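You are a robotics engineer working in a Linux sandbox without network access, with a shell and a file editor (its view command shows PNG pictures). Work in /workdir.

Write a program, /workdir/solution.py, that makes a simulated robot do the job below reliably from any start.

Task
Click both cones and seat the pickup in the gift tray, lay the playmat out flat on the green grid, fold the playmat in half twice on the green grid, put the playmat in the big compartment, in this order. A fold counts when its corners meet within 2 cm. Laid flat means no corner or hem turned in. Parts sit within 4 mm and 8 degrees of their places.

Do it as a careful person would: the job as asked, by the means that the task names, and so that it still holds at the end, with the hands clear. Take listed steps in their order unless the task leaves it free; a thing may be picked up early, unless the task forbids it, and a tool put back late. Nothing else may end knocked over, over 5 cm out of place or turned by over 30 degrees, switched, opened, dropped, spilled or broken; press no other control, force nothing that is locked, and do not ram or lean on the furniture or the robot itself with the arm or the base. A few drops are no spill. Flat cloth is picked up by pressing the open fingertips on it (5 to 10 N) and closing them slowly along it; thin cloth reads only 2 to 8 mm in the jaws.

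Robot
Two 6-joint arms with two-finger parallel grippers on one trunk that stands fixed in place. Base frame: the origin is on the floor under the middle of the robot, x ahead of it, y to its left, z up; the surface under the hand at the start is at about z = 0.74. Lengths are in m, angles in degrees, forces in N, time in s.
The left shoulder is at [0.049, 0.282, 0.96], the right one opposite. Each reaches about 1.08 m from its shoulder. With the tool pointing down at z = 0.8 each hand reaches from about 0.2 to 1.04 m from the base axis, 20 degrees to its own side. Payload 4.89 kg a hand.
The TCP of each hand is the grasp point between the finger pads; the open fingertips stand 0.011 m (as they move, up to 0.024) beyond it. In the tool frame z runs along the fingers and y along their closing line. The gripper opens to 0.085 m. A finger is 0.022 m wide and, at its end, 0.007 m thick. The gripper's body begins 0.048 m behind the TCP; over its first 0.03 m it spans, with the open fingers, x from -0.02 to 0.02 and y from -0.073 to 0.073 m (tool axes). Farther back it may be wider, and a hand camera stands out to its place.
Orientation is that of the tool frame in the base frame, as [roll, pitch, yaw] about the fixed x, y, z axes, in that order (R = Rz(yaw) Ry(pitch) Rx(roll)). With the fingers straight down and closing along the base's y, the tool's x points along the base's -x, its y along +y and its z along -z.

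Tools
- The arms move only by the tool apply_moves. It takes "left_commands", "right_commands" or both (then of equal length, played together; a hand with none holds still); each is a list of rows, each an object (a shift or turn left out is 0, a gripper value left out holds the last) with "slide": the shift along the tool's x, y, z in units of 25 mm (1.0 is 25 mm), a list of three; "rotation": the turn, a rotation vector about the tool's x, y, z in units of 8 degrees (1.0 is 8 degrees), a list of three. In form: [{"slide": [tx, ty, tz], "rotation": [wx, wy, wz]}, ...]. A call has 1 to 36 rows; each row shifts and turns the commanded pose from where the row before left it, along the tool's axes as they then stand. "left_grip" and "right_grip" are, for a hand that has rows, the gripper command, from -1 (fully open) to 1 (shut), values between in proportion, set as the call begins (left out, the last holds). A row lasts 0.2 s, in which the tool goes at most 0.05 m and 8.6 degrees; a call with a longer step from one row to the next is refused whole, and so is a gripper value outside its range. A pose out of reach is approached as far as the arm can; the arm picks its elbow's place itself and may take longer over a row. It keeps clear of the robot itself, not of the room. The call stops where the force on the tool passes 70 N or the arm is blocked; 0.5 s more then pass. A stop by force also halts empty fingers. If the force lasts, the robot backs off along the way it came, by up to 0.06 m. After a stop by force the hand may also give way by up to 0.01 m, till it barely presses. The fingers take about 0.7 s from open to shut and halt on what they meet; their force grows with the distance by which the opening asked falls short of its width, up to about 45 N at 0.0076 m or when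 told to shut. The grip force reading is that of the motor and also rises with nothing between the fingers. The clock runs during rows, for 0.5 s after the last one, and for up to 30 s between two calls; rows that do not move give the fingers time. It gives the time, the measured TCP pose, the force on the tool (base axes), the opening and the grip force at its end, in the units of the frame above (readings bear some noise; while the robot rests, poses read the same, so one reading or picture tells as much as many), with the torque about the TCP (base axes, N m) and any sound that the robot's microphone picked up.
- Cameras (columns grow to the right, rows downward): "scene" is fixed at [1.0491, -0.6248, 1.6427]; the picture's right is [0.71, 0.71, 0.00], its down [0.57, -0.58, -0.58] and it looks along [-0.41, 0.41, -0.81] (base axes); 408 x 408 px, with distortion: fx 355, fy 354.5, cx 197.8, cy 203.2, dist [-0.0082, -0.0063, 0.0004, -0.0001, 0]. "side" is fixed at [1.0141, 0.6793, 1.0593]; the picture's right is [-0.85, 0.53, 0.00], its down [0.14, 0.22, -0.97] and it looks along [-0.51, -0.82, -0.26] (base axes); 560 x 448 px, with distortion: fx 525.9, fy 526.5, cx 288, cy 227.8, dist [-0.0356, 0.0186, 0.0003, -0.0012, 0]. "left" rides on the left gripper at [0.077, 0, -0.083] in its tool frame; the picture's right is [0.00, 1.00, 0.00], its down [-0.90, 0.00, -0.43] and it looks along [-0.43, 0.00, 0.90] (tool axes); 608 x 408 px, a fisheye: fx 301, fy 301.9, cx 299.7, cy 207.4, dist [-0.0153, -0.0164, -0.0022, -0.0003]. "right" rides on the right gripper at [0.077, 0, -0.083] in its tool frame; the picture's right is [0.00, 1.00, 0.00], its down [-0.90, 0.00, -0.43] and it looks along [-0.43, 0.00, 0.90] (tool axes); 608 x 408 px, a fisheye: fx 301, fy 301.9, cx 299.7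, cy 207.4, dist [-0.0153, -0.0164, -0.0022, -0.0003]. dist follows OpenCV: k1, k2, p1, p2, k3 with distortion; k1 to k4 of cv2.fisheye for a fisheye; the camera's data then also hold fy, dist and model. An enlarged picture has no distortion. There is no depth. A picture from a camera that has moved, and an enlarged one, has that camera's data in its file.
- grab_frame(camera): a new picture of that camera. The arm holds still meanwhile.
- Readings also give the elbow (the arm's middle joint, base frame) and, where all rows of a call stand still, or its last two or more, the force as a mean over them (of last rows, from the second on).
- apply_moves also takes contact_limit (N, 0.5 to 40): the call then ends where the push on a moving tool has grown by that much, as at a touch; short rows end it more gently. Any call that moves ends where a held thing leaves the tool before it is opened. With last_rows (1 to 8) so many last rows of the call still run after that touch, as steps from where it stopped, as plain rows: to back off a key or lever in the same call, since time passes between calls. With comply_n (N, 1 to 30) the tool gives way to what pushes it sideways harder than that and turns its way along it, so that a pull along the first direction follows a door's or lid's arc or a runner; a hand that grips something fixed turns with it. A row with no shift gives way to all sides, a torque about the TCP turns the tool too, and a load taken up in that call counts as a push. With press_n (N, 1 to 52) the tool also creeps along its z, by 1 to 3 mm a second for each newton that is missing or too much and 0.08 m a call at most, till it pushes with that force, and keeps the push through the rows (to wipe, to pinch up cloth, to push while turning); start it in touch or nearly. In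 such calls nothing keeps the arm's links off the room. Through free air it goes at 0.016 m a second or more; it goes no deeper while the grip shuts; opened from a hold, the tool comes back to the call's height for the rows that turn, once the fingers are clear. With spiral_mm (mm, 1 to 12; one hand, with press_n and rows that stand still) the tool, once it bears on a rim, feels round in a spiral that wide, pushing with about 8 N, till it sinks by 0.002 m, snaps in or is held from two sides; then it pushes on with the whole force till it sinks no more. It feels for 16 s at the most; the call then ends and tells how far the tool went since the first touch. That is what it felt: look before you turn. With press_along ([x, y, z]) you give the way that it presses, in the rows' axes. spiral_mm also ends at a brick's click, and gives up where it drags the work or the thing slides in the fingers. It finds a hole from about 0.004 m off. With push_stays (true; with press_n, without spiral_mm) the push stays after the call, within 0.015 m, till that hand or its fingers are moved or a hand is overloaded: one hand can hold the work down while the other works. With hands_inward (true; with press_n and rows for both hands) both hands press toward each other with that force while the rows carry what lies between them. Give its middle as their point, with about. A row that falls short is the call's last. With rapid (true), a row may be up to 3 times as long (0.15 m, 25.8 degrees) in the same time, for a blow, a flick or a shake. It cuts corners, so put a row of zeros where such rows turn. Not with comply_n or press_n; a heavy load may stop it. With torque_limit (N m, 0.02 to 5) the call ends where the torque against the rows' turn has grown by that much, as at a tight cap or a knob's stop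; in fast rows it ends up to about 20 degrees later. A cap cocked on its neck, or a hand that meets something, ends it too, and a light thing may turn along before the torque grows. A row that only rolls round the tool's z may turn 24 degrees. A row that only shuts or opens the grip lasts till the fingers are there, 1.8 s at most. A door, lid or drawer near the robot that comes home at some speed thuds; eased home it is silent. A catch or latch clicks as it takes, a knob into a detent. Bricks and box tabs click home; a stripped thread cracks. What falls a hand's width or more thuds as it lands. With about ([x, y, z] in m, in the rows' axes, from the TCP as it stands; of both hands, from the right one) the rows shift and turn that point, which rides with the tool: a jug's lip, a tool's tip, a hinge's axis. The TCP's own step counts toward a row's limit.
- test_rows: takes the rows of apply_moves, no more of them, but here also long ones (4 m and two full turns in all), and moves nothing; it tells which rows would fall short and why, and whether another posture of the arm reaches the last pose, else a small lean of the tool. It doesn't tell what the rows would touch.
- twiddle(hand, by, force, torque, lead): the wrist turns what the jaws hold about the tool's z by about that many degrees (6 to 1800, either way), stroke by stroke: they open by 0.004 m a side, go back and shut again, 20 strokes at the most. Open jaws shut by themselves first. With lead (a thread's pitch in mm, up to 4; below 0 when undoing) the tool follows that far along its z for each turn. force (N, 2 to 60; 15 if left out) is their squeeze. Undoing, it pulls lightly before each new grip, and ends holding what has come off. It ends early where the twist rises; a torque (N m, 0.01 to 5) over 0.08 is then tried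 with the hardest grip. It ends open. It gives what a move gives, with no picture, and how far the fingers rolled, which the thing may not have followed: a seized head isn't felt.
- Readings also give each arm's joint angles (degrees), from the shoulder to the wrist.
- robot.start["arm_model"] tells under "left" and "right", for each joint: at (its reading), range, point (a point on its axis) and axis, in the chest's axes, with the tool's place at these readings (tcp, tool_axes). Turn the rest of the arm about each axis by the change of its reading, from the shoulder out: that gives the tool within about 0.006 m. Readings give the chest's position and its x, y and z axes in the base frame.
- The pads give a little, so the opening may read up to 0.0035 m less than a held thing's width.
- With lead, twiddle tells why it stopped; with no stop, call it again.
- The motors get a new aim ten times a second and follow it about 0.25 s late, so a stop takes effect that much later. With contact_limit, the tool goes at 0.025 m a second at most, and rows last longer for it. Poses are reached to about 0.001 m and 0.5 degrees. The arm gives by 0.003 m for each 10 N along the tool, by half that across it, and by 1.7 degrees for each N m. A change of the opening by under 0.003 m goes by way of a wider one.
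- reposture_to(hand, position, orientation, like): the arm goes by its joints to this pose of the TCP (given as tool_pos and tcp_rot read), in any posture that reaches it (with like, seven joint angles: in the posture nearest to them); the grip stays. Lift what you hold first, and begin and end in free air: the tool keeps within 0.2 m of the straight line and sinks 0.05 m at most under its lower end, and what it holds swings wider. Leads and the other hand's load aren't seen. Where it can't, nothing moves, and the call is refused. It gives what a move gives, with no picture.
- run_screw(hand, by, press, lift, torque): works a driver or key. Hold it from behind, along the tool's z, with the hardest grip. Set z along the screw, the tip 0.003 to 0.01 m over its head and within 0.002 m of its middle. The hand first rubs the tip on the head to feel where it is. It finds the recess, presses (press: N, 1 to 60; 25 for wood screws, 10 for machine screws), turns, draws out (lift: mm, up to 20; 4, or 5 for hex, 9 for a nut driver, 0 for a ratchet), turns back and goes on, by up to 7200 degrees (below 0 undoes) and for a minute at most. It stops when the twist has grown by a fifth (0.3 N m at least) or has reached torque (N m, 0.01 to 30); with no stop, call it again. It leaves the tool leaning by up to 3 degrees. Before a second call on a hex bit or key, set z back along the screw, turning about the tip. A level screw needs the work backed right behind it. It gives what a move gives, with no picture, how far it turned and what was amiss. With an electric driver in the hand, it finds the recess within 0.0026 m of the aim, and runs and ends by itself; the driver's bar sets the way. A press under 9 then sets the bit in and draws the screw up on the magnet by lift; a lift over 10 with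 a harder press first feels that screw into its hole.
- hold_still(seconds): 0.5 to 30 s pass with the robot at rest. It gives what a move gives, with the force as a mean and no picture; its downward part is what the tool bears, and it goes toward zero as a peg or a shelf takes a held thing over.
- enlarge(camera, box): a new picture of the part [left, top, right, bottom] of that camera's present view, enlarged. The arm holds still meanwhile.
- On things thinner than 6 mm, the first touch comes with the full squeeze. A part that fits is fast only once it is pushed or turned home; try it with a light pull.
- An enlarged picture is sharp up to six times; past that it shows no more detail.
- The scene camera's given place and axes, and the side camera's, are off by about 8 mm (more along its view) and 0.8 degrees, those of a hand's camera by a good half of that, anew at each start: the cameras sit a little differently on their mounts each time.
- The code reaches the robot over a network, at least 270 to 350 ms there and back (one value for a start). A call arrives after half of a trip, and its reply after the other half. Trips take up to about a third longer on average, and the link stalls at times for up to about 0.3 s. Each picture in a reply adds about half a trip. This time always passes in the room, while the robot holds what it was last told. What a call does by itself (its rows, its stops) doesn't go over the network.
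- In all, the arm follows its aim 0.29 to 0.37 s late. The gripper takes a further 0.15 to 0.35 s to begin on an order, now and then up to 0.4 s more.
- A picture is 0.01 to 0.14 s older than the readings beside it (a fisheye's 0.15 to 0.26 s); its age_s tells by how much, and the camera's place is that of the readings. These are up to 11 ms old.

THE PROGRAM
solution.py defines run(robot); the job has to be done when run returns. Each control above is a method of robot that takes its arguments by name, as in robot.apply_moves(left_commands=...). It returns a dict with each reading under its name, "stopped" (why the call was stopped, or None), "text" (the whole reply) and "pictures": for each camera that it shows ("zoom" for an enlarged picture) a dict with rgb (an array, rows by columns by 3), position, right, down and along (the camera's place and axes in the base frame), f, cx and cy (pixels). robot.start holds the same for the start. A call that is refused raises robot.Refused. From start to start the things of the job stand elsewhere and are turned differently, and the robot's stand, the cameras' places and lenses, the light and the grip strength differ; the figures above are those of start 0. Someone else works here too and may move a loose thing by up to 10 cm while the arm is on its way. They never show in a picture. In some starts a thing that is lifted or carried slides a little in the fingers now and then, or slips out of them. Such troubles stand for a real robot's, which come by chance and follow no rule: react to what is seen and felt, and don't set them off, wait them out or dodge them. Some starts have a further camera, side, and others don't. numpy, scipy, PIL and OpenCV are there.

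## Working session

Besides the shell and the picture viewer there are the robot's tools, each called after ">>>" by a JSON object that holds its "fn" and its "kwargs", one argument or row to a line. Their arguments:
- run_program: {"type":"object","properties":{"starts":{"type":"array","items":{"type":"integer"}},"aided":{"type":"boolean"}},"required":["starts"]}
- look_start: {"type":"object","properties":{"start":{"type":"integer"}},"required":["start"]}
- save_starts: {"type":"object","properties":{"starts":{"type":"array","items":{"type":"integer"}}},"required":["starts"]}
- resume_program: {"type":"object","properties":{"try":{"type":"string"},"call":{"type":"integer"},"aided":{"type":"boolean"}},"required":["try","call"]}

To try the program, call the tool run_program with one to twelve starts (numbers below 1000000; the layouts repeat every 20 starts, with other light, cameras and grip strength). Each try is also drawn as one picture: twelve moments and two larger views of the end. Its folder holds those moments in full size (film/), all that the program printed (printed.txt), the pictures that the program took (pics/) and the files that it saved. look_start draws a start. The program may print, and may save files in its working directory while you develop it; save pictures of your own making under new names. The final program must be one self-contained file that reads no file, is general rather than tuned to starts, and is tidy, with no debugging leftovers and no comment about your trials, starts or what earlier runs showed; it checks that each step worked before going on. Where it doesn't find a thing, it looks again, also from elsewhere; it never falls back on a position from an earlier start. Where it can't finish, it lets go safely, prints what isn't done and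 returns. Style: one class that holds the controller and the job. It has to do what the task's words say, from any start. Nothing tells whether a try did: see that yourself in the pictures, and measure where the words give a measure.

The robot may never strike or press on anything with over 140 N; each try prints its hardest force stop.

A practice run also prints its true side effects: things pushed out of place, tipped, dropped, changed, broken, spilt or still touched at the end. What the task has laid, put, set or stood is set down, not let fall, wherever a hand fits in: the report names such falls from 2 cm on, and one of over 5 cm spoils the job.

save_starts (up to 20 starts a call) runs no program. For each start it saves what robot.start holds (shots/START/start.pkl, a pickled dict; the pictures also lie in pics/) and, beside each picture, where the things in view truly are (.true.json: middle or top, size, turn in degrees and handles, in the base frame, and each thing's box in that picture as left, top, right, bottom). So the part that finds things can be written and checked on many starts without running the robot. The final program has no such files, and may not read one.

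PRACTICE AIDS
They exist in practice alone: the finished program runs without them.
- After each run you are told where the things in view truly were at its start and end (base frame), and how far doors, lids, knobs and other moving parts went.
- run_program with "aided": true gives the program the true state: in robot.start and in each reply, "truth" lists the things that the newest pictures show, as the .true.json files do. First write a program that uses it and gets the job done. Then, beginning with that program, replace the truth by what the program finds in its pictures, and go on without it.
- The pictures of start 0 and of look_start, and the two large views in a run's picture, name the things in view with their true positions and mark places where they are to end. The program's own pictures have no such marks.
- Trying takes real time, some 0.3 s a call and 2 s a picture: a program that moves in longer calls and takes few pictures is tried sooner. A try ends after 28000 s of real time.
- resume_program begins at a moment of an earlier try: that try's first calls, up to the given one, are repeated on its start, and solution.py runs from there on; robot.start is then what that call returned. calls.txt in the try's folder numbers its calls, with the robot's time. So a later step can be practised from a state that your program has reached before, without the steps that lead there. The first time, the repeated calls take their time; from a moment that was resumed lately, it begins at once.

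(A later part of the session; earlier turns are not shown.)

```bash
cd /workdir; cat src/d_parts.py
```

```text
    # ------------------------------------------------------- cones and pickup

    def hover(self, hand, xy, yaw=0.0, z=TABLE + 0.12, grip=OPEN):
        self.travel({hand: pose(xy, z, yaw)}, settle=2, grips={hand: grip})

    def reaches(self, hand, xy):
        return self.slack(hand, pose(xy, TABLE + 0.16)) > 0.004

    def free_grid(self, pics):
        """Points on the grid and how far each is from whatever stands on it, or from its edge."""
        step = 0.004
        points = lattice(self.grid, GRID + 4 * step, step)
        bare = np.any([sample(pic, colour(pic, 'teal'), at_height(points, TABLE)) > 0.5 for pic in pics], 0)
        bare = ndimage.binary_closing(bare) & (outside(self.grid, GRID, points) < 0)
        return points, ndimage.distance_transform_edt(bare) * step

    def free_spot(self):
        """A bare place on the grid that both hands reach."""
        points, room = self.room
        points, room = points[::4, ::4].reshape(-1, 2), room[::4, ::4].ravel()
        room = np.minimum(room, outside(self.tray, TRAY, points))
        usable = [k for k in np.argsort(-room) if all(self.reaches(hand, points[k] + [0.02, 0]) for hand in HANDS)]
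        require(usable and room[usable[0]] > 0.04, 'there is no free place to set a part down')
        return points[usable[0]]

    def floor_under(self, pic, mask):
        """The height on which a loose part rests: the insert's top, the floor of the gift tray or of the black toy tray, or the table."""
        place = on_plane(pic, outline(mask), INSERT_TOP + 0.01).mean(0)
        if outside(np.r_[self.slot(0), self.tray[2]], (TRAY[0], INSERT_DEPTH), place) < 0:
            return INSERT_TOP
        around = grown(mask, 28) & ~grown(mask, 14) & ~pic['hidden']
        black = (pic['hsv'][..., 2] < 0.45) & ~colour(pic, 'teal')
        return TABLE + TRAY_FLOOR * bool(outside(self.tray, TRAY, place) < 0 or (black & around).sum() > 0.6 * around.sum())

    def see_part(self, hand, kind, near, level=None):
        """The part closest to near, or None: its place and turn, its model if it has fallen over, and the enlarged picture."""
        pic = self.zoom(hand, at_height(near, (level or TABLE) + 0.01), 0.06)
        scale = pic['focus'][0] / (pic['position'][2] - (level or TABLE))
        found = []
        for masks in self.part_masks(pic, kind, scale)[:3]:
            floor = level or self.floor_under(pic, masks[0])
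            place, turn, misfit = self.fit_part(pic, kind, masks, floor, free_height=True)
            self.log('see', kind, place.round(4), round(yaw_of(turn), 1), round(misfit, 5), floor)
            if misfit < 0.0008 and abs(floor + 0.0005 - place[2]) < (0.004 if level else 0.007):
                found.append((*self.fit_part(pic, kind, masks, floor)[:2], None, pic))
            elif level is None:
                place, turn, misfit, model = self.fit_fallen(pic, kind, masks[0], floor)
                self.log('fallen', kind, place.round(4), round(yaw_of(turn), 1), round(misfit, 5), [model is m for m in FALLEN[kind]])
                if misfit < 0.0015:
                    found.append((place, turn, model, pic))
        found = [fit for fit in found if level or all(norm(fit[0][:2] - self.slot(x)) > 0.01 for x in self.seated)]
        return min(found, key=lambda fit: norm(fit[0][:2] - near[:2]), default=None)

    def cone_yaw(self, pic, place):
        """The turn of the hand that keeps its fingers best clear of what stands round a cone."""
        hue, saturation, value = np.moveaxis(pic['hsv'], -1, 0)
        taken = ~colour(pic, 'teal') & ((saturation > 0.3) | (value < 0.55 * np.percentile(value, 90)))
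        taken &= ~grown(silhouette(pic, place + CONE), 8) & ~pic['hidden']

        def cost(yaw):
            fingers = [lattice(np.r_[place[:2] + turned((0, y), yaw), yaw], (0.034, 0.03), 0.002) for y in (-0.03, 0.03)]
            return sample(pic, taken, at_height(np.vstack(fingers), place[2] + 0.02)).mean() + abs(yaw) / 2000

        return min(range(-90, 91, 15), key=cost)

    def pickup_yaw(self, hand, place, turn):
        """The hand's turn for taking the pickup, so that the wrist can bring it to the pocket: bonnet to the tray's -x if possible."""
        options = []
        for flip, reverse in itertools.product((0, 180), (180, 0)):
            take, put = wrap(yaw_of(turn) + flip), wrap(self.tray[2] + reverse + flip)
            fits = self.can_turn(hand, pose(place, 0, take)) and self.can_turn(hand, pose(self.slot(0), 0, put))
            options.append((not fits, reverse == 0, abs(take) + abs(put), take))
        return min(options)[3]

    def approach(self, hand, kind, near):
        """Brings the open hand over a loose part; gives its place and turn, its model if it has fallen, and the yaw to take it at."""
        yaw = 0
        for _ in range(4):
            self.hover(hand, near, yaw, TABLE + 0.12 + 0.03 * (outside(self.tray, TRAY, near) < 0))
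            seen = self.see_part(hand, kind, near)
            if seen is None or not self.reaches(hand, seen[0]):
                return None
            place, turn, fallen, pic = seen
            if fallen is not None:
                wanted = wrap(yaw_of(turn), 180)
            else:
                wanted = self.cone_yaw(pic, place) if kind == 'cone' else self.pickup_yaw(hand, place, turn)
            if norm(place[:2] - near[:2]) < 0.012 and abs(wanted - yaw) < 35:
                break
            near, yaw = place, wanted
        return place, turn, fallen, wanted

    def backed(self, p, by):
        """A pose drawn back along its fingers."""
        return p - np.r_[attitude(p).apply([0, 0, by]), 0, 0, 0]

    def clasp(self, hand, goal, opening, widths):
        """Moves the open fingers round a part and shuts them; tells whether they hold something within this range of widths."""
        self.go(hand, self.backed(goal, 0.035), grip=opening, speed=0.15, settle=2)
        self.go(hand, goal, contact_limit=5, settle=1)
        if not self.reading['stopped']:
            self.rest([hand], grip=0)
            self.say('grasp', hand)
            if widths[0] < self.width(hand) < widths[1]:
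                return True
        self.let_go(hand, opening)
        return False

    def let_go(self, hand, opening):
        self.rest([hand], grip=opening)
        self.go(hand, self.backed(self.aim[hand], 0.07), speed=0.15)

    def set_down(self, hand, xy, yaw, opening=0.05):
        """Stands whatever the hand holds on the table."""
        self.travel({hand: pose(xy, TABLE + 0.062, yaw)}, TABLE + 0.125, settle=1)
        self.feel_down(hand, 0.034)
        self.let_go(hand, opening)

    def grasp(self, hand, kind, place, turn, yaw):
        """Takes an upright part; gives how it sits in the jaws (place and turn in the tool frame, opening), or None."""
        width, opening, depth = (0.014, 0.04, 0.013) if kind == 'cone' else (0.029, 0.05, 0.011)
        if not self.clasp(hand, pose(place, place[2] + depth + tip_length(width), yaw), opening, (width - 0.004, width + 0.004)):
            return None
        now = self.measured(hand)
        back = attitude(now).inv()
        held = back.apply(place - now[:3]), back * (turn if kind == 'pickup' else spin(yaw)), self.width(hand)
        self.go(hand, self.raised(hand, 0.05), speed=0.12, settle=1)
        return self.see_held(hand, kind, held)

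    def stand_up(self, hand, kind, place, turn, model, yaw):
        """Moves a fallen part to a free place, takes it there with a leaning hand, and leans the other way so that it comes upright."""
        def take(place, model, yaw, lean):
            width = np.ptp(model[:, 1])
            goal = leaning(pose(place, place[2] + SHUT_TIP + (0.0105 if lean else 0.004), yaw), yaw + 180, lean)
            return self.clasp(hand, self.backed(goal, tip_length(width) - SHUT_TIP), min(width + 0.02, OPEN), (0.25 * width, width + 0.004))

        def swing(way):
            return [leaning(pose(spot, TABLE + SHUT_TIP + height, way), way + 180, lean) for height, lean in ((0.09, 45), (0.04, 45), (0.04, -40))]

        spot, opening = self.free_spot(), min(np.ptp(model[:, 1]) + 0.02, OPEN)
        ways = [way for way in range(-120, 121, 30) if self.margin([{hand: p} for p in swing(way)]) > 0.01]
        require(ways, f'the {kind} has fallen over and cannot be stood up')
        way = max(ways, key=lambda way: min(outside(self.tray, TRAY, spot + 0.08 * heading(way)), 0.08) - abs(abs(way) - 90) / 3000)
        if not take(place, model, yaw, 0):
            return spot
        self.set_down(hand, spot, wrap(yaw + way - yaw_of(turn)), opening)
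        seen = self.approach(hand, kind, spot)
        if seen and seen[2] is not None:
            way += wrap(yaw_of(seen[1]) - way)
            self.travel({hand: swing(way)[0]}, settle=1)
            if take(seen[0], seen[2], way, 45):
                self.go(hand, *swing(way)[1:], speed=0.08)
                self.feel_down(hand, 0.035, force=2)
                self.say('righted', hand)
                self.let_go(hand, opening)
        return spot

    def see_held(self, hand, kind, held):
        """How the part now sits in the jaws; None if it is gone or sits badly."""
        if self.width(hand) < 0.005:
            return None
        now = self.measured(hand)
        tool = attitude(now)
        place, turn = now[:3] + tool.apply(held[0]), tool * held[1]
        if kind == 'cone':
            place += turn.apply([0, 0, (self.width(hand) - held[2]) / CONE_TAPER])
        pic = self.zoom(hand, place + [0, 0, 0.012], 0.035 if kind == 'cone' else 0.05)
        if kind == 'cone':
            shapes = [(colour(pic, 'shaded orange'), CONE)]
        else:
            shapes = [(colour(pic, 'blue') | colour(pic, 'yellow'), PICKUP), (colour(pic, 'yellow'), ROOF)]
        fits = []
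        for free in ((0, 1, 4), (0, 1, 2, 4)):
            fit = place, turn
            for margin in (50, 14):
                near = grown(silhouette(pic, fit[0] + fit[1].apply(SHAPE[kind])), margin) & ~shrunk(pic['hidden'], 3)
                cut = [(grown(shrunk(mask & near, 2), 2), model) for mask, model in shapes]
                if min(mask.sum() for mask, _ in cut) < 300:
                    return None
                fit = fit_outline(pic, cut, *fit[:2], free, 0.0002)
            fits.append(fit)
        place, turn, misfit = fits[int(fits[1][2] < fits[0][2] - 0.0002)]
        self.log('held', held[0].round(4), [(tool.inv().apply(f[0] - now[:3]).round(4), round(f[2], 5)) for f in fits], turn.as_euler('zyx', degrees=True).round(1))
        if misfit > 0.0008 or norm(place - now[:3]) > 0.06 or turn.apply([0, 0, 1])[2] < math.cos(math.radians(25)):
            return None
        return tool.inv().apply(place - now[:3]), tool.inv() * turn, self.width(hand)

    def holding_at(self, held, xy, z, yaw):
        """The hand pose that brings the held part to this place and turn; a lean of a few degrees is left as it is."""
        goal = pose_of(np.zeros(3), spin(yaw) * held[1].inv())
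        if norm(goal[4:]) < 3:
            goal[4:] = 0
        goal[:3] = at_height(xy, z) - attitude(goal).apply(held[0])
        return goal

    def slot(self, x):
        return self.in_tray((x, INSERT_Y))

    def see_insert(self, hand):
        """Renews the tray's frame from the insert's seams; tells whether they showed."""
        frame = self.fit_insert(self.zoom(hand, at_height(self.slot(0), INSERT_TOP), 0.12), self.tray)
        if frame is not None:
            self.tray = frame
        return frame is not None

    def see_peg(self, hand, x):
        """Shifts the tray's frame onto a peg, a dark spot on the white insert; tells whether it showed."""
        step = 0.0002
        points = at_height(lattice(np.r_[self.slot(x), 0], (0.036, 0.036), step), INSERT_TOP + PEG_HEIGHT / 2)
        pic = self.zoom(hand, points.mean((0, 1)), 0.03)
        clear = sample(pic, pic['hidden'] | grown(colour(pic, 'shaded orange') | colour(pic, 'blue'), 3), points) == 0
        value = sample(pic, pic['hsv'][..., 2], points)
        if clear.mean() < 0.4:
            return False
        dark, white = np.percentile(value[clear], [1.5, 50])
        for peg in patches(cleaned(clear & (value < (dark + white) / 2), 3), 1, 5e-5 / step ** 2):
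            size = cv2.minAreaRect(points[peg][:, :2].astype(np.float32))[1]
            self.log('peg', (points[peg].mean(0)[:2] - self.slot(x)).round(4), np.round(size, 4), round(dark / white, 2))
            if dark < 0.75 * white and 0.007 < min(size) < 0.014 and max(size) < 0.018 and not (peg & ~shrunk(np.pad(clear[1:-1, 1:-1], 1), 2)).any():
                self.tray[:2] += points[peg].mean(0)[:2] - self.slot(x)
                return True
        return False

    def line_up(self, hand, kind, held, x, yaw, height):
        """Brings the held part to this height over its slot, by sight of both; gives how it is held, or None."""
        for attempt in range(5):
            over = self.holding_at(held, self.slot(x), INSERT_TOP + 0.045, yaw())
            ahead = (0.01 if kind == 'cone' else 0) + 0.04 * (attempt in (2, 3))
            self.travel({hand: over + np.r_[ahead * heading(over[3]), 0, 0, 0, 0]}, TABLE + 0.125, settle=2)
            if self.width(hand) < 0.005:
                return None
            before = self.slot(x)
            if not (self.see_peg(hand, x) if kind == 'cone' else self.see_insert(hand)):
                self.renew_tray(hand)
            elif norm(self.slot(x) - before) < 0.015:
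                break
        else:
            return None
        self.go(hand, self.holding_at(held, self.slot(x), INSERT_TOP + height + 0.012, yaw()), speed=0.1, settle=2)
        held = self.see_held(hand, kind, held)
        if held is not None:
            self.home_in(hand, self.holding_at(held, self.slot(x), INSERT_TOP + height, yaw()))
        return held

    def renew_tray(self, hand):
        """Looks again, from higher up, where the gift tray stands."""
        for back in (0.0, 0.1):
            self.travel({hand: self.within_reach(hand, pose(self.tray[:2] + (0.04 - back, 0), TABLE + 0.27))}, settle=1)
            frame = self.spot_tray([self.look(hand)])
            if frame is not None:
                self.tray = frame
                return

    def sunk(self, hand, held):
        """How far the held part's foot is below the top of the insert."""
        now = self.measured(hand)
        return INSERT_TOP - now[2] - attitude(now).apply(held[0])[2]

    def click_cone(self, hand, held, x):
        """Pushes the held cone onto its peg; tells whether it clicked."""
        yaw = float(np.clip(yaw_of(attitude(self.aim[hand]) * held[1]), -20, 20))
        for _ in range(3):
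            held = self.line_up(hand, 'cone', held, x, lambda: yaw, PEG_HEIGHT + 0.003)
            if held is None:
                return False
            self.feel_down(hand, PEG_HEIGHT + 0.007, force=6, speed=0.012)
            self.say('touch %.4f' % self.sunk(hand, held), hand)
            if not self.heard('snap') and self.sunk(hand, held) < -0.005:
                self.rest([hand], 3, press_n=12, spiral_mm=4)
                self.say('spiral %.4f' % self.sunk(hand, held), hand)
            for force in (16, 28):
                if not self.heard('snap') and self.sunk(hand, held) > -0.004:
                    self.rest([hand], 3, press_n=force)
                    self.say('press %.4f' % self.sunk(hand, held), hand)
            if self.heard('snap') or self.is_fast(hand):
                self.let_go(hand, 0.04)
                return True
            self.go(hand, self.raised(hand, 0.03), speed=0.06)
        return False

    def is_fast(self, hand):
        """Tries with a light pull whether the held part is fixed."""
        self.go(hand, self.raised(hand, 0.012), speed=0.006, settle=2)
        return self.reading[hand + '_force'][2] < -2.5

    def seat_pickup(self, hand, held):
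        """Lowers the held pickup into its pocket; tells whether it went in."""
        reverse = min((180, 0), key=lambda r: (not self.can_turn(hand, self.holding_at(held, self.slot(0), 0, self.tray[2] + r)), -r))
        for attempt in range(3):
            held = self.line_up(hand, 'pickup', held, 0, lambda: self.tray[2] + reverse, 0.003)
            if held is None:
                return False
            self.feel_down(hand, POCKET_DEPTH + 0.006, force=3, speed=0.012)
            self.say('touch %.4f' % self.sunk(hand, held), hand)
            if attempt and self.sunk(hand, held) < POCKET_DEPTH / 2:
                self.rest([hand], 3, press_n=6, spiral_mm=4)
                self.say('spiral %.4f' % self.sunk(hand, held), hand)
            if self.sunk(hand, held) > POCKET_DEPTH / 2:
                self.let_go(hand, 0.045)
                return True
            self.go(hand, self.raised(hand, 0.03), speed=0.06)
        return False

    def is_seated(self, hand, kind, x):
        """Looks whether a part sits in its slot."""
        level = INSERT_TOP - (POCKET_DEPTH if kind == 'pickup' else 0)
        self.hover(hand, self.slot(x), self.aim[hand][3], TABLE + 0.15)
        self.see_insert(hand)
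        seen = self.see_part(hand, kind, self.slot(x), level)
        if seen is None:
            return False
        askew = abs(wrap(yaw_of(seen[1]) - self.tray[2], 180)) if kind == 'pickup' else 0
        self.log('seated', kind, (seen[0][:2] - self.slot(x)).round(4), round(askew, 1))
        return norm(seen[0][:2] - self.slot(x)) < (0.007 if kind == 'cone' else 0.004) and askew < 7

    def next_part(self, kind):
        """Where the next loose part of this kind is; looks round for it if that isn't known."""
        def loose(pics):
            self.room = self.free_grid(pics)
            return self.spot_parts(pics, kind) or None

        if not self.loose[kind]:
            self.loose[kind] = self.search(loose)
        require(self.loose[kind], f'the {kind} was not found')
        return self.loose[kind].pop(0)

    def pack_part(self, kind, x):
        """Gets a cone or the pickup into the slot at x along the insert."""
        for _ in range(14):
            near = self.next_part(kind)
            able = [hand for hand in HANDS[::-1] if self.reaches(hand, near)]
            if not able:
                continue
            hand = max(able, key=lambda h: min(self.slack(h, pose(p, TABLE + 0.16)) for p in (near, self.slot(x))))
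            seen = self.approach(hand, kind, near)
            if seen is None:
                continue
            place, turn, fallen, yaw = seen
            if fallen is not None:
                self.loose[kind].insert(0, self.stand_up(hand, kind, *seen))
                continue
            held = self.grasp(hand, kind, place, turn, yaw)
            if held and self.reaches(hand, self.slot(x)) and (self.click_cone(hand, held, x) if kind == 'cone' else self.seat_pickup(hand, held)):
                if self.is_seated(hand, kind, x):
                    self.seated.append(x)
                    return
                self.loose[kind].insert(0, self.slot(x))
            elif 0.005 < self.width(hand) < 0.035:
                spot = self.free_spot()
                self.set_down(hand, spot, 0)
                self.loose[kind].insert(0, spot)
            else:
                self.loose[kind] = []
        require(False, f'the {kind} could not be put in its place')

    def pack_parts(self):
        pics = self.survey()
        self.room = self.free_grid(pics)
        self.tray = self.spot_tray(pics)
        if self.tray is None:
            self.tray = self.search(self.spot_tray)
        require(self.tray is not None, 'the gift tray was not found')
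        self.loose = {kind: self.spot_parts(pics, kind) for kind in ('cone', 'pickup')}
        for kind, x in (('cone', -PEG_X), ('cone', PEG_X), ('pickup', 0)):
            self.pack_part(kind, x)
```

```bash
cd /workdir; cat src/e_matview.py src/f_mat.py
```

```text
    # ------------------------------------------------------ seeing the playmat

    def chart(self, pics, level=TABLE + 0.002):
        """A map of the grid and its surroundings, each spot from the nearest camera that sees it: points and masks."""
        points = lattice(np.r_[self.grid[:2], 0], GRID + 0.24, MAP_STEP)
        spots = at_height(points, level)
        blind = np.array([sample(pic, ~pic['hidden'], spots) < 1 for pic in pics])
        best = np.argmin(10 * blind + [norm(spots - pic['position']) for pic in pics], 0)
        rgb = np.take_along_axis(np.array([sample(pic, pic['rgb'], spots) for pic in pics]), best[None, ..., None], 0)[0]
        image = {'hsv': cv2.cvtColor(cv2.GaussianBlur(rgb, (0, 0), 0.7), cv2.COLOR_RGB2HSV)}
        seen = ~blind.all(0)
        on_grid = outside(self.grid, GRID, points) < -0.003
        saturation, value = image['hsv'][..., 1], image['hsv'][..., 2]
        bare = colour(image, 'teal') | (~on_grid & (saturation < 0.12) & (value > 0.62))
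        lime = cleaned(colour(image, 'lime') & seen, 1)
        road = cleaned(colour(image, 'road') & (saturation < 0.35) & ~bare & seen, 2)
        cloth = lime | cleaned(on_grid & seen & ~bare, 3) | (road & grown(lime, 55) & (value > 0.3))
        found = [patch for patch in patches(~cleaned(~cloth, 2), 1, 4000) if (patch & lime).sum() > 1500]
        cloth = ndimage.binary_fill_holes(found[0]) if found else np.zeros_like(cloth)
        chart = {'points': points, 'rgb': rgb, 'seen': seen, 'bare': bare & seen, 'cloth': cloth, 'lime': lime & cloth, 'road': road & cloth}
        if not found:
            return None
        chart['rim'] = rim_of(chart, cloth)
        chart['border'] = ndimage.distance_transform_edt(~(cloth & ~grown(lime, 3) & shrunk(cloth, 3))) * MAP_STEP - 0.003
        return chart

    def scan(self):
        """Looks at the grid from above with both hands."""
        x, y = self.grid[:2]
        return self.chart(self.sweep([(x - 0.04, y + 0.13, y - 0.13, TABLE + 0.33, 0)]))

    def mat_corners(self, chart):
        """The green points of the cloth's outline, in the order of the rim.

        Each has its tip, its index on the rim, the hems' directions on and back, and whether it looks like a whole corner.
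        """
        rim = chart['rim']
        hull = cv2.convexHull(rim.astype(np.float32))
        ahead, behind = np.roll(rim, -20, 0) - rim, np.roll(rim, 20, 0) - rim
        angles = np.degrees(np.arctan2(cross(ahead, behind), (ahead * behind).sum(1))) % 360
        corners = []
        for k in np.flatnonzero((angles == ndimage.minimum_filter1d(angles, 41, mode='wrap')) & (angles < 140)):
            hems = [rim[(k + sense * np.arange(12, 46)) % len(rim)] for sense in (1, -1)]
            ways = [bearing(hem[-10:].mean(0) - hem[:10].mean(0)) for hem in hems]
            span = (ways[1] - ways[0] + 30) % 360 - 30
            inward = ways[0] + span / 2
            inside = rim[k] + np.array([[r * heading(inward + share * span) for share in np.linspace(-0.25, 0.25, 5)]
                                        for r in np.linspace(0.008, 0.04, 9)])
            green = read(chart, 'lime', inside).mean()
            if span < 135 and green > 0.6 and cv2.pointPolygonTest(hull, tuple(rim[k]), True) < 0.008:
                sharp = angles[k] < span + 18
                corners.append({'tip': rim[k], 'index': k, 'ways': ways, 'inward': inward, 'whole': 60 < span < 115 and green > 0.93 and sharp})
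        return corners

    def mat_hems(self, chart):
        """Pairs of corners with a nearly straight, green stretch of rim between them."""
        rim, hems = chart['rim'], []
        for first, second in itertools.permutations(self.mat_corners(chart), 2):
            between = rim[(first['index'] + np.arange((second['index'] - first['index']) % len(rim))) % len(rim)]
            line = second['tip'] - first['tip']
            bulge = cross(between - first['tip'], line) / norm(line)
            if 0.11 < norm(line) < 0.39 and -0.06 < bulge.min() and bulge.max() < 0.025 and (read(chart, 'border', between) > 0.008).mean() > 0.7:
                hems.append((first, second))
        return hems

    def box_of(self, chart):
        """Middle and turn (x along the long side), and size, of the least rectangle round the cloth."""
        middle, size, yaw = cv2.minAreaRect(chart['points'][chart['cloth']].astype(np.float32))
        return np.array([*middle, wrap(yaw + 90 * (size[0] < size[1]), 180)]), np.array(sorted(size, reverse=True))

    def chord(self, chart, point, way):
        """Middle and length of the cloth along a line, as the mean of a band 1 cm wide."""
        along = np.arange(-0.25, 0.25, MAP_STEP)
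        lines = point + np.linspace(-0.005, 0.005, 5)[:, None, None] * heading(way + 90) + along[:, None] * heading(way)
        ends = np.mean([along[np.flatnonzero(line)[[0, -1]]] if line.any() else (0, 0) for line in read(chart, 'cloth', lines)], 0)
        return point + ends.mean() * heading(way), ends[1] - ends[0]

    def tips(self, chart, frame, size):
        """The rim's points that stand out farthest toward the corners of a rectangle."""
        ways = rectangle(np.r_[0, 0, frame[2]], (1, 1))
        return chart['rim'][(chart['rim'] @ ways.T).argmax(0)]

    def flatness(self, chart):
        """For a mat that lies open as a whole: its frame, and how wide its green border shows at the corners and at the least."""
        frame, size = self.box_of(chart)
        area = chart['cloth'].sum() * MAP_STEP ** 2 / MAT.prod()
        tips = self.tips(chart, frame, size)
        widths = read(chart, 'border', tips), read(chart, 'border', chart['rim']).min()
        self.log('flatness', frame.round(3), size.round(3), round(area, 3), widths[0].round(3), round(widths[1], 3))
        if np.abs(size - MAT).max() > 0.03 or area < 0.9:
            return None
        return frame, tips, *widths

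    # ---------------------------------------------------- handling the playmat

    def pinch(self, goals, opening, force):
        """Presses the open fingertips on the cloth at these poses (hand -> pose) and shuts them; tells whether all hold it."""
        height = TABLE + 0.09
        for _ in range(3):
            above = {hand: pose(p, TABLE + tip_length(opening) + 0.014, p[3]) for hand, p in goals.items()}
            self.move({hand: self.route(hand, p, height) for hand, p in above.items()}, grips=dict.fromkeys(goals, opening), speed=0.18, settle=2)
            if self.reading['stopped'] or any(norm(self.aim[hand][:3] - p[:3]) > 0.012 for hand, p in above.items()):
                return False
            self.move({hand: [p - [0, 0, 0.013, 0, 0, 0]] for hand, p in above.items()}, speed=0.05, press_n=force, settle=2)
            self.rest(goals, grip=0, press_n=force)
            for hand in goals: self.say('shut %.3f' % opening, hand)
            self.move({hand: [self.raised(hand, 0.01)] for hand in goals}, speed=0.05)
            goals = {hand: p for hand, p in goals.items() if not self.holds([hand])}
            if not goals:
                return True
            opening, force, height = opening + 0.005, force + 2, TABLE
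        return False

    def holds(self, hands):
        return all(self.width(hand) > 0.0014 for hand in hands)

    def release(self, hands, opening=0.04):
        self.rest(hands, grip=opening)
        self.move({hand: [self.raised(hand, 0.07)] for hand in hands}, speed=0.15)

    def carrying(self, grips, middle, way, half, height):
        """Poses for hands that hold cloth on a line across a direction, with the fingertips at this height over the table.

        grips gives for each hand its side of the middle (1 is to the left) and its yaw from that direction.
        """
        return {hand: self.eased(hand, pose(middle + side * half * heading(way + 90), TABLE + SHUT_TIP + height, way + yaw))
                for hand, (side, yaw) in grips.items()}

    def laying(self, grips, end, way, half, length, drag, last=0.008):
        """Poses along which cloth that hangs by this length lands hem first and is drawn out flat, the hands ending at end."""
        return [self.carrying(grips, end - share * (length + drag) * heading(way), way, half, max(0.008 + share * length, last))
                for share in (1.12, 0.75, 0.4, 0.1, 0)]

    def swinging(self, grips, start, end, ways, half, height):
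        """Poses that take hanging cloth from one place and direction to another."""
        count = 2 + int(abs(ways[1] - ways[0]) / 20)
        return [self.carrying(grips, middle, way, half, height) for middle, way in zip(np.linspace(start, end, count), np.linspace(*ways, count))]

    def grip_choices(self, yaw):
        """All ways for two hands to share a line, with their jaws at mirrored yaws from the direction across it, or half a turn on."""
        for side, left, right in itertools.product((1, -1), *[(0, -180, 180, -360, 360)] * 2):
            yield {'left': (side, side * yaw + left), 'right': (-side, -side * yaw + right)}

    def turnable(self, grips, stops, half):
        """A quick test that the wrists can take a line of two hands through stops (middle, direction)."""
        return all(self.can_turn(hand, pose(middle + side * half * heading(way + 90), 0, way + yaw))
                   for middle, way in stops for hand, (side, yaw) in grips.items())

    def spot_heap(self, pics):
        """Middle and turn of the heaped mat, and whether all of it was in view; None if it doesn't show."""
        step = 0.003
        points = lattice(np.array([0.75, 0, 0]), (0.9, 1.6), step)
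        spots = at_height(points, TABLE + 0.022)
        sightings = []
        for pic in pics:
            green = colour(pic, 'lime') & (pic['hsv'][..., 1] > 0.25) & ~pic['hidden']
            for patch in patches(cleaned(sample(pic, green, spots) > 0.5, 1), 16, 400)[:1]:
                middle, _, yaw = cv2.minAreaRect(points[patch].astype(np.float32))
                whole = not (sample(pic, ~pic['hidden'], spots) < 1)[grown(patch, 2)].any()
                sightings.append((patch.sum(), np.array([*middle, wrap(yaw, 90)]), whole))
        return max(sightings, key=lambda sighting: sighting[0])[1:] if sightings else None

    def find_heap(self, hand):
        """Looks for the heaped mat and then at it from straight above; gives its middle and turn."""
        seen = self.search(self.spot_heap)
        for height in (0.24, 0.3, 0.34):
            require(seen, 'the playmat was not found')
            self.travel({hand: self.within_reach(hand, pose(seen[0][:2] - [0.02, 0], TABLE + height))}, settle=1, grips={hand: OPEN})
            self.log('heap', seen)
            seen = self.spot_heap([self.look(hand)]) or self.search(self.spot_heap)
            if seen and seen[1]:
                break
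        require(seen, 'the playmat was not found')
        self.log('heap', seen)
        return seen[0]

    def fetch_mat(self):
        """Takes the heaped mat by a fold on the side that faces the grid, and draws it onto the grid."""
        hand = 'left'
        heap = self.find_heap(hand) - [0, 0, 3]
        at = heap[:2] + turned((0, -0.066), heap[2])
        self.travel({hand: self.eased(hand, pose(at, TABLE + 0.09, heap[2] + 90))}, TABLE + 0.09, grips={hand: 0.05}, settle=1)
        self.go(hand, self.eased(hand, pose(at, TABLE + 0.045, heap[2] + 90)), speed=0.1)
        self.rest([hand], grip=0.001)
        self.say('heap', hand)
        if self.holds([hand]):
            self.tow(hand, heap[2] - 90)
        else:
            self.release([hand])

    def tow(self, hand, way):
        """Draws the mat that one hand holds over the grid toward the robot, so that its far end trails out open."""
        x, y = self.grid[:2]
        y -= 0.04
        at, yaw = self.aim[hand][:2], self.aim[hand][3]
        turn = wrap(180 - way)
        stops = [(at, 0.08, 0), (at + 0.08 * heading(way), 0.17, 0), ((x + 0.14, y + 0.07), 0.18, 0.3), ((x + 0.04, y + 0.01), 0.18, 0.65),
                 ((x - 0.07, y), 0.15, 0.95), ((x - 0.16, y), 0.07, 1), ((x - 0.175, y), 0.02, 1)]
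        self.go(hand, *[self.eased(hand, pose(xy, TABLE + SHUT_TIP + height, yaw + share * turn)) for xy, height, share in stops], speed=0.15)
        self.say('towed', hand)
        self.release([hand], 0.06)

    def bed(self, way):
        """Where the middle of the open mat is to lie when it is laid in this direction."""
        return self.grid[:2] + ((-0.02, -0.01) if way == 0 else (0, -0.02))

    def plan_spread(self, chart):
        """The best way to take the mat by two open corners of one hem and lay it out; None if there is none."""
        plans = []
        for pair in self.mat_hems(chart):
            holds = {side: (corner['tip'] + V['hold'] * heading(corner['inward']), corner['inward']) for side, corner in zip((-1, 1), pair)}
            way = bearing(holds[1][0] - holds[-1][0]) - 90
            rough = sum(0.5 * (not corner['whole']) + max(0.05 - read(chart, 'border', corner['tip']), 0) / 0.02 for corner in pair)
            plans += [(200 * rough + abs(turn) + 40 * (abs(wrap(way + turn)) > 45), holds, way, way + turn)
                      for turn in wrap(np.array([0, 90, -90, 180]) - way) if abs(turn) < 125]
        for _, holds, way, final in sorted(plans, key=lambda plan: plan[0]):
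            middle, half = (holds[1][0] + holds[-1][0]) / 2, 0.095
            end = self.bed(round(final)) + (MAT[0] / 2 - 0.03) * heading(final)
            options = []
            for grips in self.grip_choices(-45):
                goals = {hand: pose(holds[side][0], TABLE + SHUT_TIP, way + yaw + wrap(holds[side][1] - 90 - way - yaw, 180))
                         for hand, (side, yaw) in grips.items()}
                if not self.turnable(grips, [(middle, way), (end, final)], 0.12) or min(self.margin([{hand: p}]) for hand, p in goals.items()) < 0:
                    continue
                lay = self.laying(grips, end, final, 0.12, MAT[0] - 0.02, 0.05)
                start = (lay[0]['left'][:2] + lay[0]['right'][:2]) / 2
                lift = [self.carrying(grips, middle, way, half, 0.08), self.carrying(grips, middle - 0.06 * heading(way), way, half, 0.24)]
                lift += self.swinging(grips, middle - 0.1 * heading(way), start, (way, final), half, 0.385)[1:]
                leant = leaning(goals['left'], bearing(goals['right'][:2] - goals['left'][:2]), 35) + [0, 0, 0.012, 0, 0, 0]
                together = self.clearance(goals) > 0.005
                if self.margin(lift + lay + ([] if together else [{'left': leant, 'right': goals['right']}])) > 0:
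                    options.append({'goals': goals, 'leant': None if together else leant, 'grips': grips, 'lift': lift, 'start': start, 'end': end, 'way': final})
            if options:
                return min(options, key=lambda plan: (plan['leant'] is not None, sum(abs(p[3]) for p in plan['goals'].values())))
        return None

    def spread(self, plan):
        """Takes the mat by two corners, lets it hang, draws the hem taut and lays the mat out."""
        goals, grips, way = plan['goals'], plan['grips'], plan['way']
        if plan['leant'] is None:
            held = self.pinch(goals, V['opening'], 7)
        else:
            held = self.pinch({'left': goals['left']}, V['opening'], 7) and self.go('left', self.raised('left', 0.01), plan['leant'], speed=0.08)
            held = held and self.pinch({'right': goals['right']}, V['opening'], 7)
        if not held:
            self.release(HANDS)
            return
        if not self.follow(plan['lift'], speed=0.18, settle=2) or not self.holds(HANDS):
            return self.drop(way)
        self.follow([self.carrying(grips, plan['start'], way, 0.175, 0.385)], contact_limit=3)
        half = norm(self.aim['left'][:2] - self.aim['right'][:2]) / 2 - 0.002
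        for hand in HANDS: self.say('stretched %.3f' % half, hand)
        if not self.reading['stopped'] or not self.holds(HANDS):
            return self.drop(way)
        length = MAT[0] if half < 0.136 else MAT[1]
        end = plan['end'] - (MAT[0] - length) / 2 * heading(way)
        self.follow(self.laying(grips, end + 0.012 * heading(way), way, half, length - 0.02, 0.05, 0.03), speed=0.15)
        self.land({hand: way + 45 * side for hand, (side, _) in grips.items()}, way)

    def drop(self, way):
        """Lays down what still hangs from a hand, drawing it over the grid."""
        self.log('DROP')
        self.release([hand for hand in HANDS if not self.holds([hand])] or ['right'])
        for hand in HANDS:
            if 0.0014 < self.width(hand) < 0.02:
                self.make_way(hand, pose(self.grid, 0))
                self.tow(hand, 180)

    def land(self, ways, ahead):
        """Sets down corners that hang from the fingers so that their tips trail outward, each in its direction, and smooths them."""
        def poses(shift, height, lean):
            return {hand: self.eased(hand, pose(spots[hand] + shift * heading(way), TABLE + SHUT_TIP + height, self.aim[hand][3])) if not lean else
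                    leaning(pose(spots[hand] + shift * heading(way), TABLE + SHUT_TIP + height, self.aim[hand][3]), ahead, lean)
                    for hand, way in ways.items()}

        spots = {hand: self.aim[hand][:2] + attitude(self.aim[hand]).apply([0, 0, SHUT_TIP])[:2] for hand in ways}
        lean = V['lean']
        self.follow([poses(0, 0.03, lean), poses(0, 0.018, lean), poses(-0.015, 0.004 + lean / 5000, lean), poses(-0.015, 0.004, 0)], speed=0.06)
        self.peek('landed')
        self.move({hand: [self.raised(hand, -0.003)] for hand in ways}, speed=0.04, press_n=V['press'], settle=1)
        self.rest(ways, grip=V['opening'], press_n=V['press'])
        self.peek('opened')
        self.move({hand: [self.aim[hand] + np.r_[(0.45 * V['opening'] + 0.012) * heading(way), 0, 0, 0, 0]] for hand, way in ways.items()},
                  speed=0.04, press_n=V['press'])
        for hand in ways: self.say('smoothed', hand)
        self.move({hand: [self.raised(hand, 0.07)] for hand in ways}, speed=0.15)

    def fold_line(self, chart, way, insets):
        """The two points, to the left and right of a direction and so far inside the rim, that halve the cloth along it."""
        middle, width = self.chord(chart, chart['points'][chart['cloth']].mean(0), way + 90)
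        points = {}
        for side, inset in insets.items():
            across = side * heading(way + 90)
            halving, _ = self.chord(chart, middle + (width / 2 - 0.03) * across, way)
            centre, span = self.chord(chart, halving, way + 90)
            points[side] = centre + (span / 2 - inset) * across
        return points

    def plan_fold(self, points, length, finals):
        """A way to lift the cloth by two points of its middle line and lay it down doubled.

        finals lists the choices, best first, of the direction to lay it in and the place where the hands end.
        """
        middle, half = (points[1] + points[-1]) / 2, norm(points[1] - points[-1]) / 2
        across = bearing(points[1] - points[-1]) - 90
        for final, end in finals:
            for flip in (1, -1):
                way = final - wrap(final - across - (0 if flip == 1 else 180))
                if abs(final - way) > 115:
                    continue
                options = []
                for grips in self.grip_choices(90):
                    if self.turnable(grips, [(middle, way), (end, final)], half):
                        lay = self.laying(grips, end, final, half, length, 0.035)
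                        start = (lay[0]['left'][:2] + lay[0]['right'][:2]) / 2
                        steps = [self.carrying(grips, middle, way, half, 0)] + self.swinging(grips, middle, start, (way, final), half, 0.008 + 1.12 * length) + lay[1:]
                        options.append((min(self.margin(steps), 0.01), -max(norm(p[4:]) for step in steps for p in step.values()), len(options), grips, steps))
                for margin, _, _, grips, steps in sorted(options, reverse=True):
                    if margin > 0 and not any(p[4:].any() for p in steps[0].values()):
                        return steps
        return None

    def fold(self, chart, first):
        """Folds the cloth across its long side."""
        x, y = self.grid[:2]
        if first:
            finals = [(way, np.array([x - 0.045, y + shift]) + 0.085 * heading(way)) for shift in (-0.02, 0.04, -0.08) for way in (-90, 90)]
        else:
            finals = [(way, np.array([x - 0.03, y + shift]) + 0.07 * heading(way)) for shift in (-0.02, 0.04, -0.08) for way in (0, 180)]
        length, insets = (MAT[0] / 2 - 0.02, {1: 0.015, -1: 0.015}) if first else (MAT[1] / 2 - 0.02, {1: 0.017, -1: 0.017})
        points = self.fold_line(chart, self.box_of(chart)[0][2], insets)
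        steps = self.plan_fold(points, length, finals)
        require(steps, 'the playmat lies out of reach for folding')
        self.travel({hand: self.eased(hand, p + [0, 0, 0.17, 0, 0, 0]) for hand, p in steps[0].items()}, settle=2, grips=dict.fromkeys(HANDS, 0.045))
        close = self.chart([self.look(hand) for hand in HANDS], TABLE + (0.002 if first else 0.005))
        again = self.fold_line(close, self.box_of(chart)[0][2], insets)
        self.log('fold line', points, again)
        self.note('line', close, marks=again.values())
        steps = self.plan_fold(again, length, finals)
        held = self.pinch(steps[0], 0.045 if first else 0.05, 7 if first else 10)
        require(held, 'no hold')
        self.follow(steps[1:2], speed=0.12)
        self.peek('hang')
        self.follow(steps[2:], speed=0.11)
        self.peek('laid')
        self.release(HANDS)
        return bearing(sum(steps[-1][hand][:2] - steps[-4][hand][:2] for hand in HANDS))


    # ------------------------------------------------------------ the gift tray

    def slide_tray(self, by):
        """Clamps a wall of the big compartment and slides the gift tray over the table."""
        hand = 'right'
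        for attempt in range(3):
            walls = [((0, (TRAY[1] - TRAY_WALL) / 2), 0), *[((side * (TRAY[0] - TRAY_WALL) / 2, COMPARTMENT_Y), 90) for side in (1, -1)]]
            local, turn = min(walls, key=lambda wall: abs(wrap(self.tray[2] + wall[1], 180)) + 100 * self.in_tray(wall[0])[1])
            goal = pose(self.in_tray(local), TABLE + 0.018 + SHUT_TIP, wrap(self.tray[2] + turn, 180))
            self.hover(hand, goal, goal[3], TABLE + 0.085, 0.03)
            self.go(hand, goal, contact_limit=4, settle=1)
            if not self.reading['stopped']:
                self.rest([hand], grip=0)
                self.say('wall', hand)
                if self.holds([hand]):
                    before = self.measured(hand)
                    self.go(hand, before + np.r_[by, 0, 0, 0, 0], speed=0.1, settle=2)
                    self.say('slid', hand)
                    self.tray[:2] += self.measured(hand)[:2] - before[:2]
                    self.let_go(hand, 0.025)
                    return
            self.let_go(hand, 0.03)
            self.renew_tray(hand)
        require(False, 'the gift tray could not be slid')

    def clear_grid(self):
        """Slides the gift tray off the grid if it stands in the playmat's way."""
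        overlap = rectangle(self.tray, TRAY)[:, 1].max() - (self.grid[1] - GRID[1] / 2)
        if overlap > 0.015:
            self.slide_tray((0, -overlap - 0.015))

    def stow(self, chart, way):
        """Takes the folded mat by the fold that faces this direction and lays it in the big compartment."""
        hand = 'right'
        middle, _ = self.chord(chart, chart['points'][chart['cloth']].mean(0), way + 90)
        middle, length = self.chord(chart, middle, way)
        at, centre = middle + (length / 2 - 0.019) * heading(way), self.in_tray((0, COMPARTMENT_Y))
        plans = []
        for final, yaw in itertools.product(way + wrap(self.tray[2] - way, 90) + np.array([0, -90, 90]), (90, -90, 270, -270)):
            grips = {hand: (0, yaw)}
            lay = self.laying(grips, centre + (length / 2 - 0.012) * heading(final), final, 0, length - 0.02, 0.01)
            lay = [{hand: step[hand] + [0, 0, 0.006, 0, 0, 0]} for step in lay]
            start = lay[0][hand][:2]
            steps = [self.carrying(grips, at, way, 0, 0), self.carrying(grips, at - 0.02 * heading(way), way, 0, 0.08)]
            steps += self.swinging(grips, middle, start, (way, final), 0, 0.215) + lay
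            if self.margin(steps) > 0 and not steps[0][hand][4:].any():
                plans.append((abs(final - way) + abs(steps[0][hand][3]) / 4, len(plans), steps))
        require(plans, 'the folded playmat lies out of reach')
        steps = min(plans)[2]
        self.make_way(hand, steps[0][hand])
        require(self.pinch(steps[0], 0.05, 10), 'no hold')
        self.follow(steps[1:-5], speed=0.13)
        self.peek('carried')
        self.follow(steps[-5:], speed=0.1)
        self.release([hand], 0.035)
```

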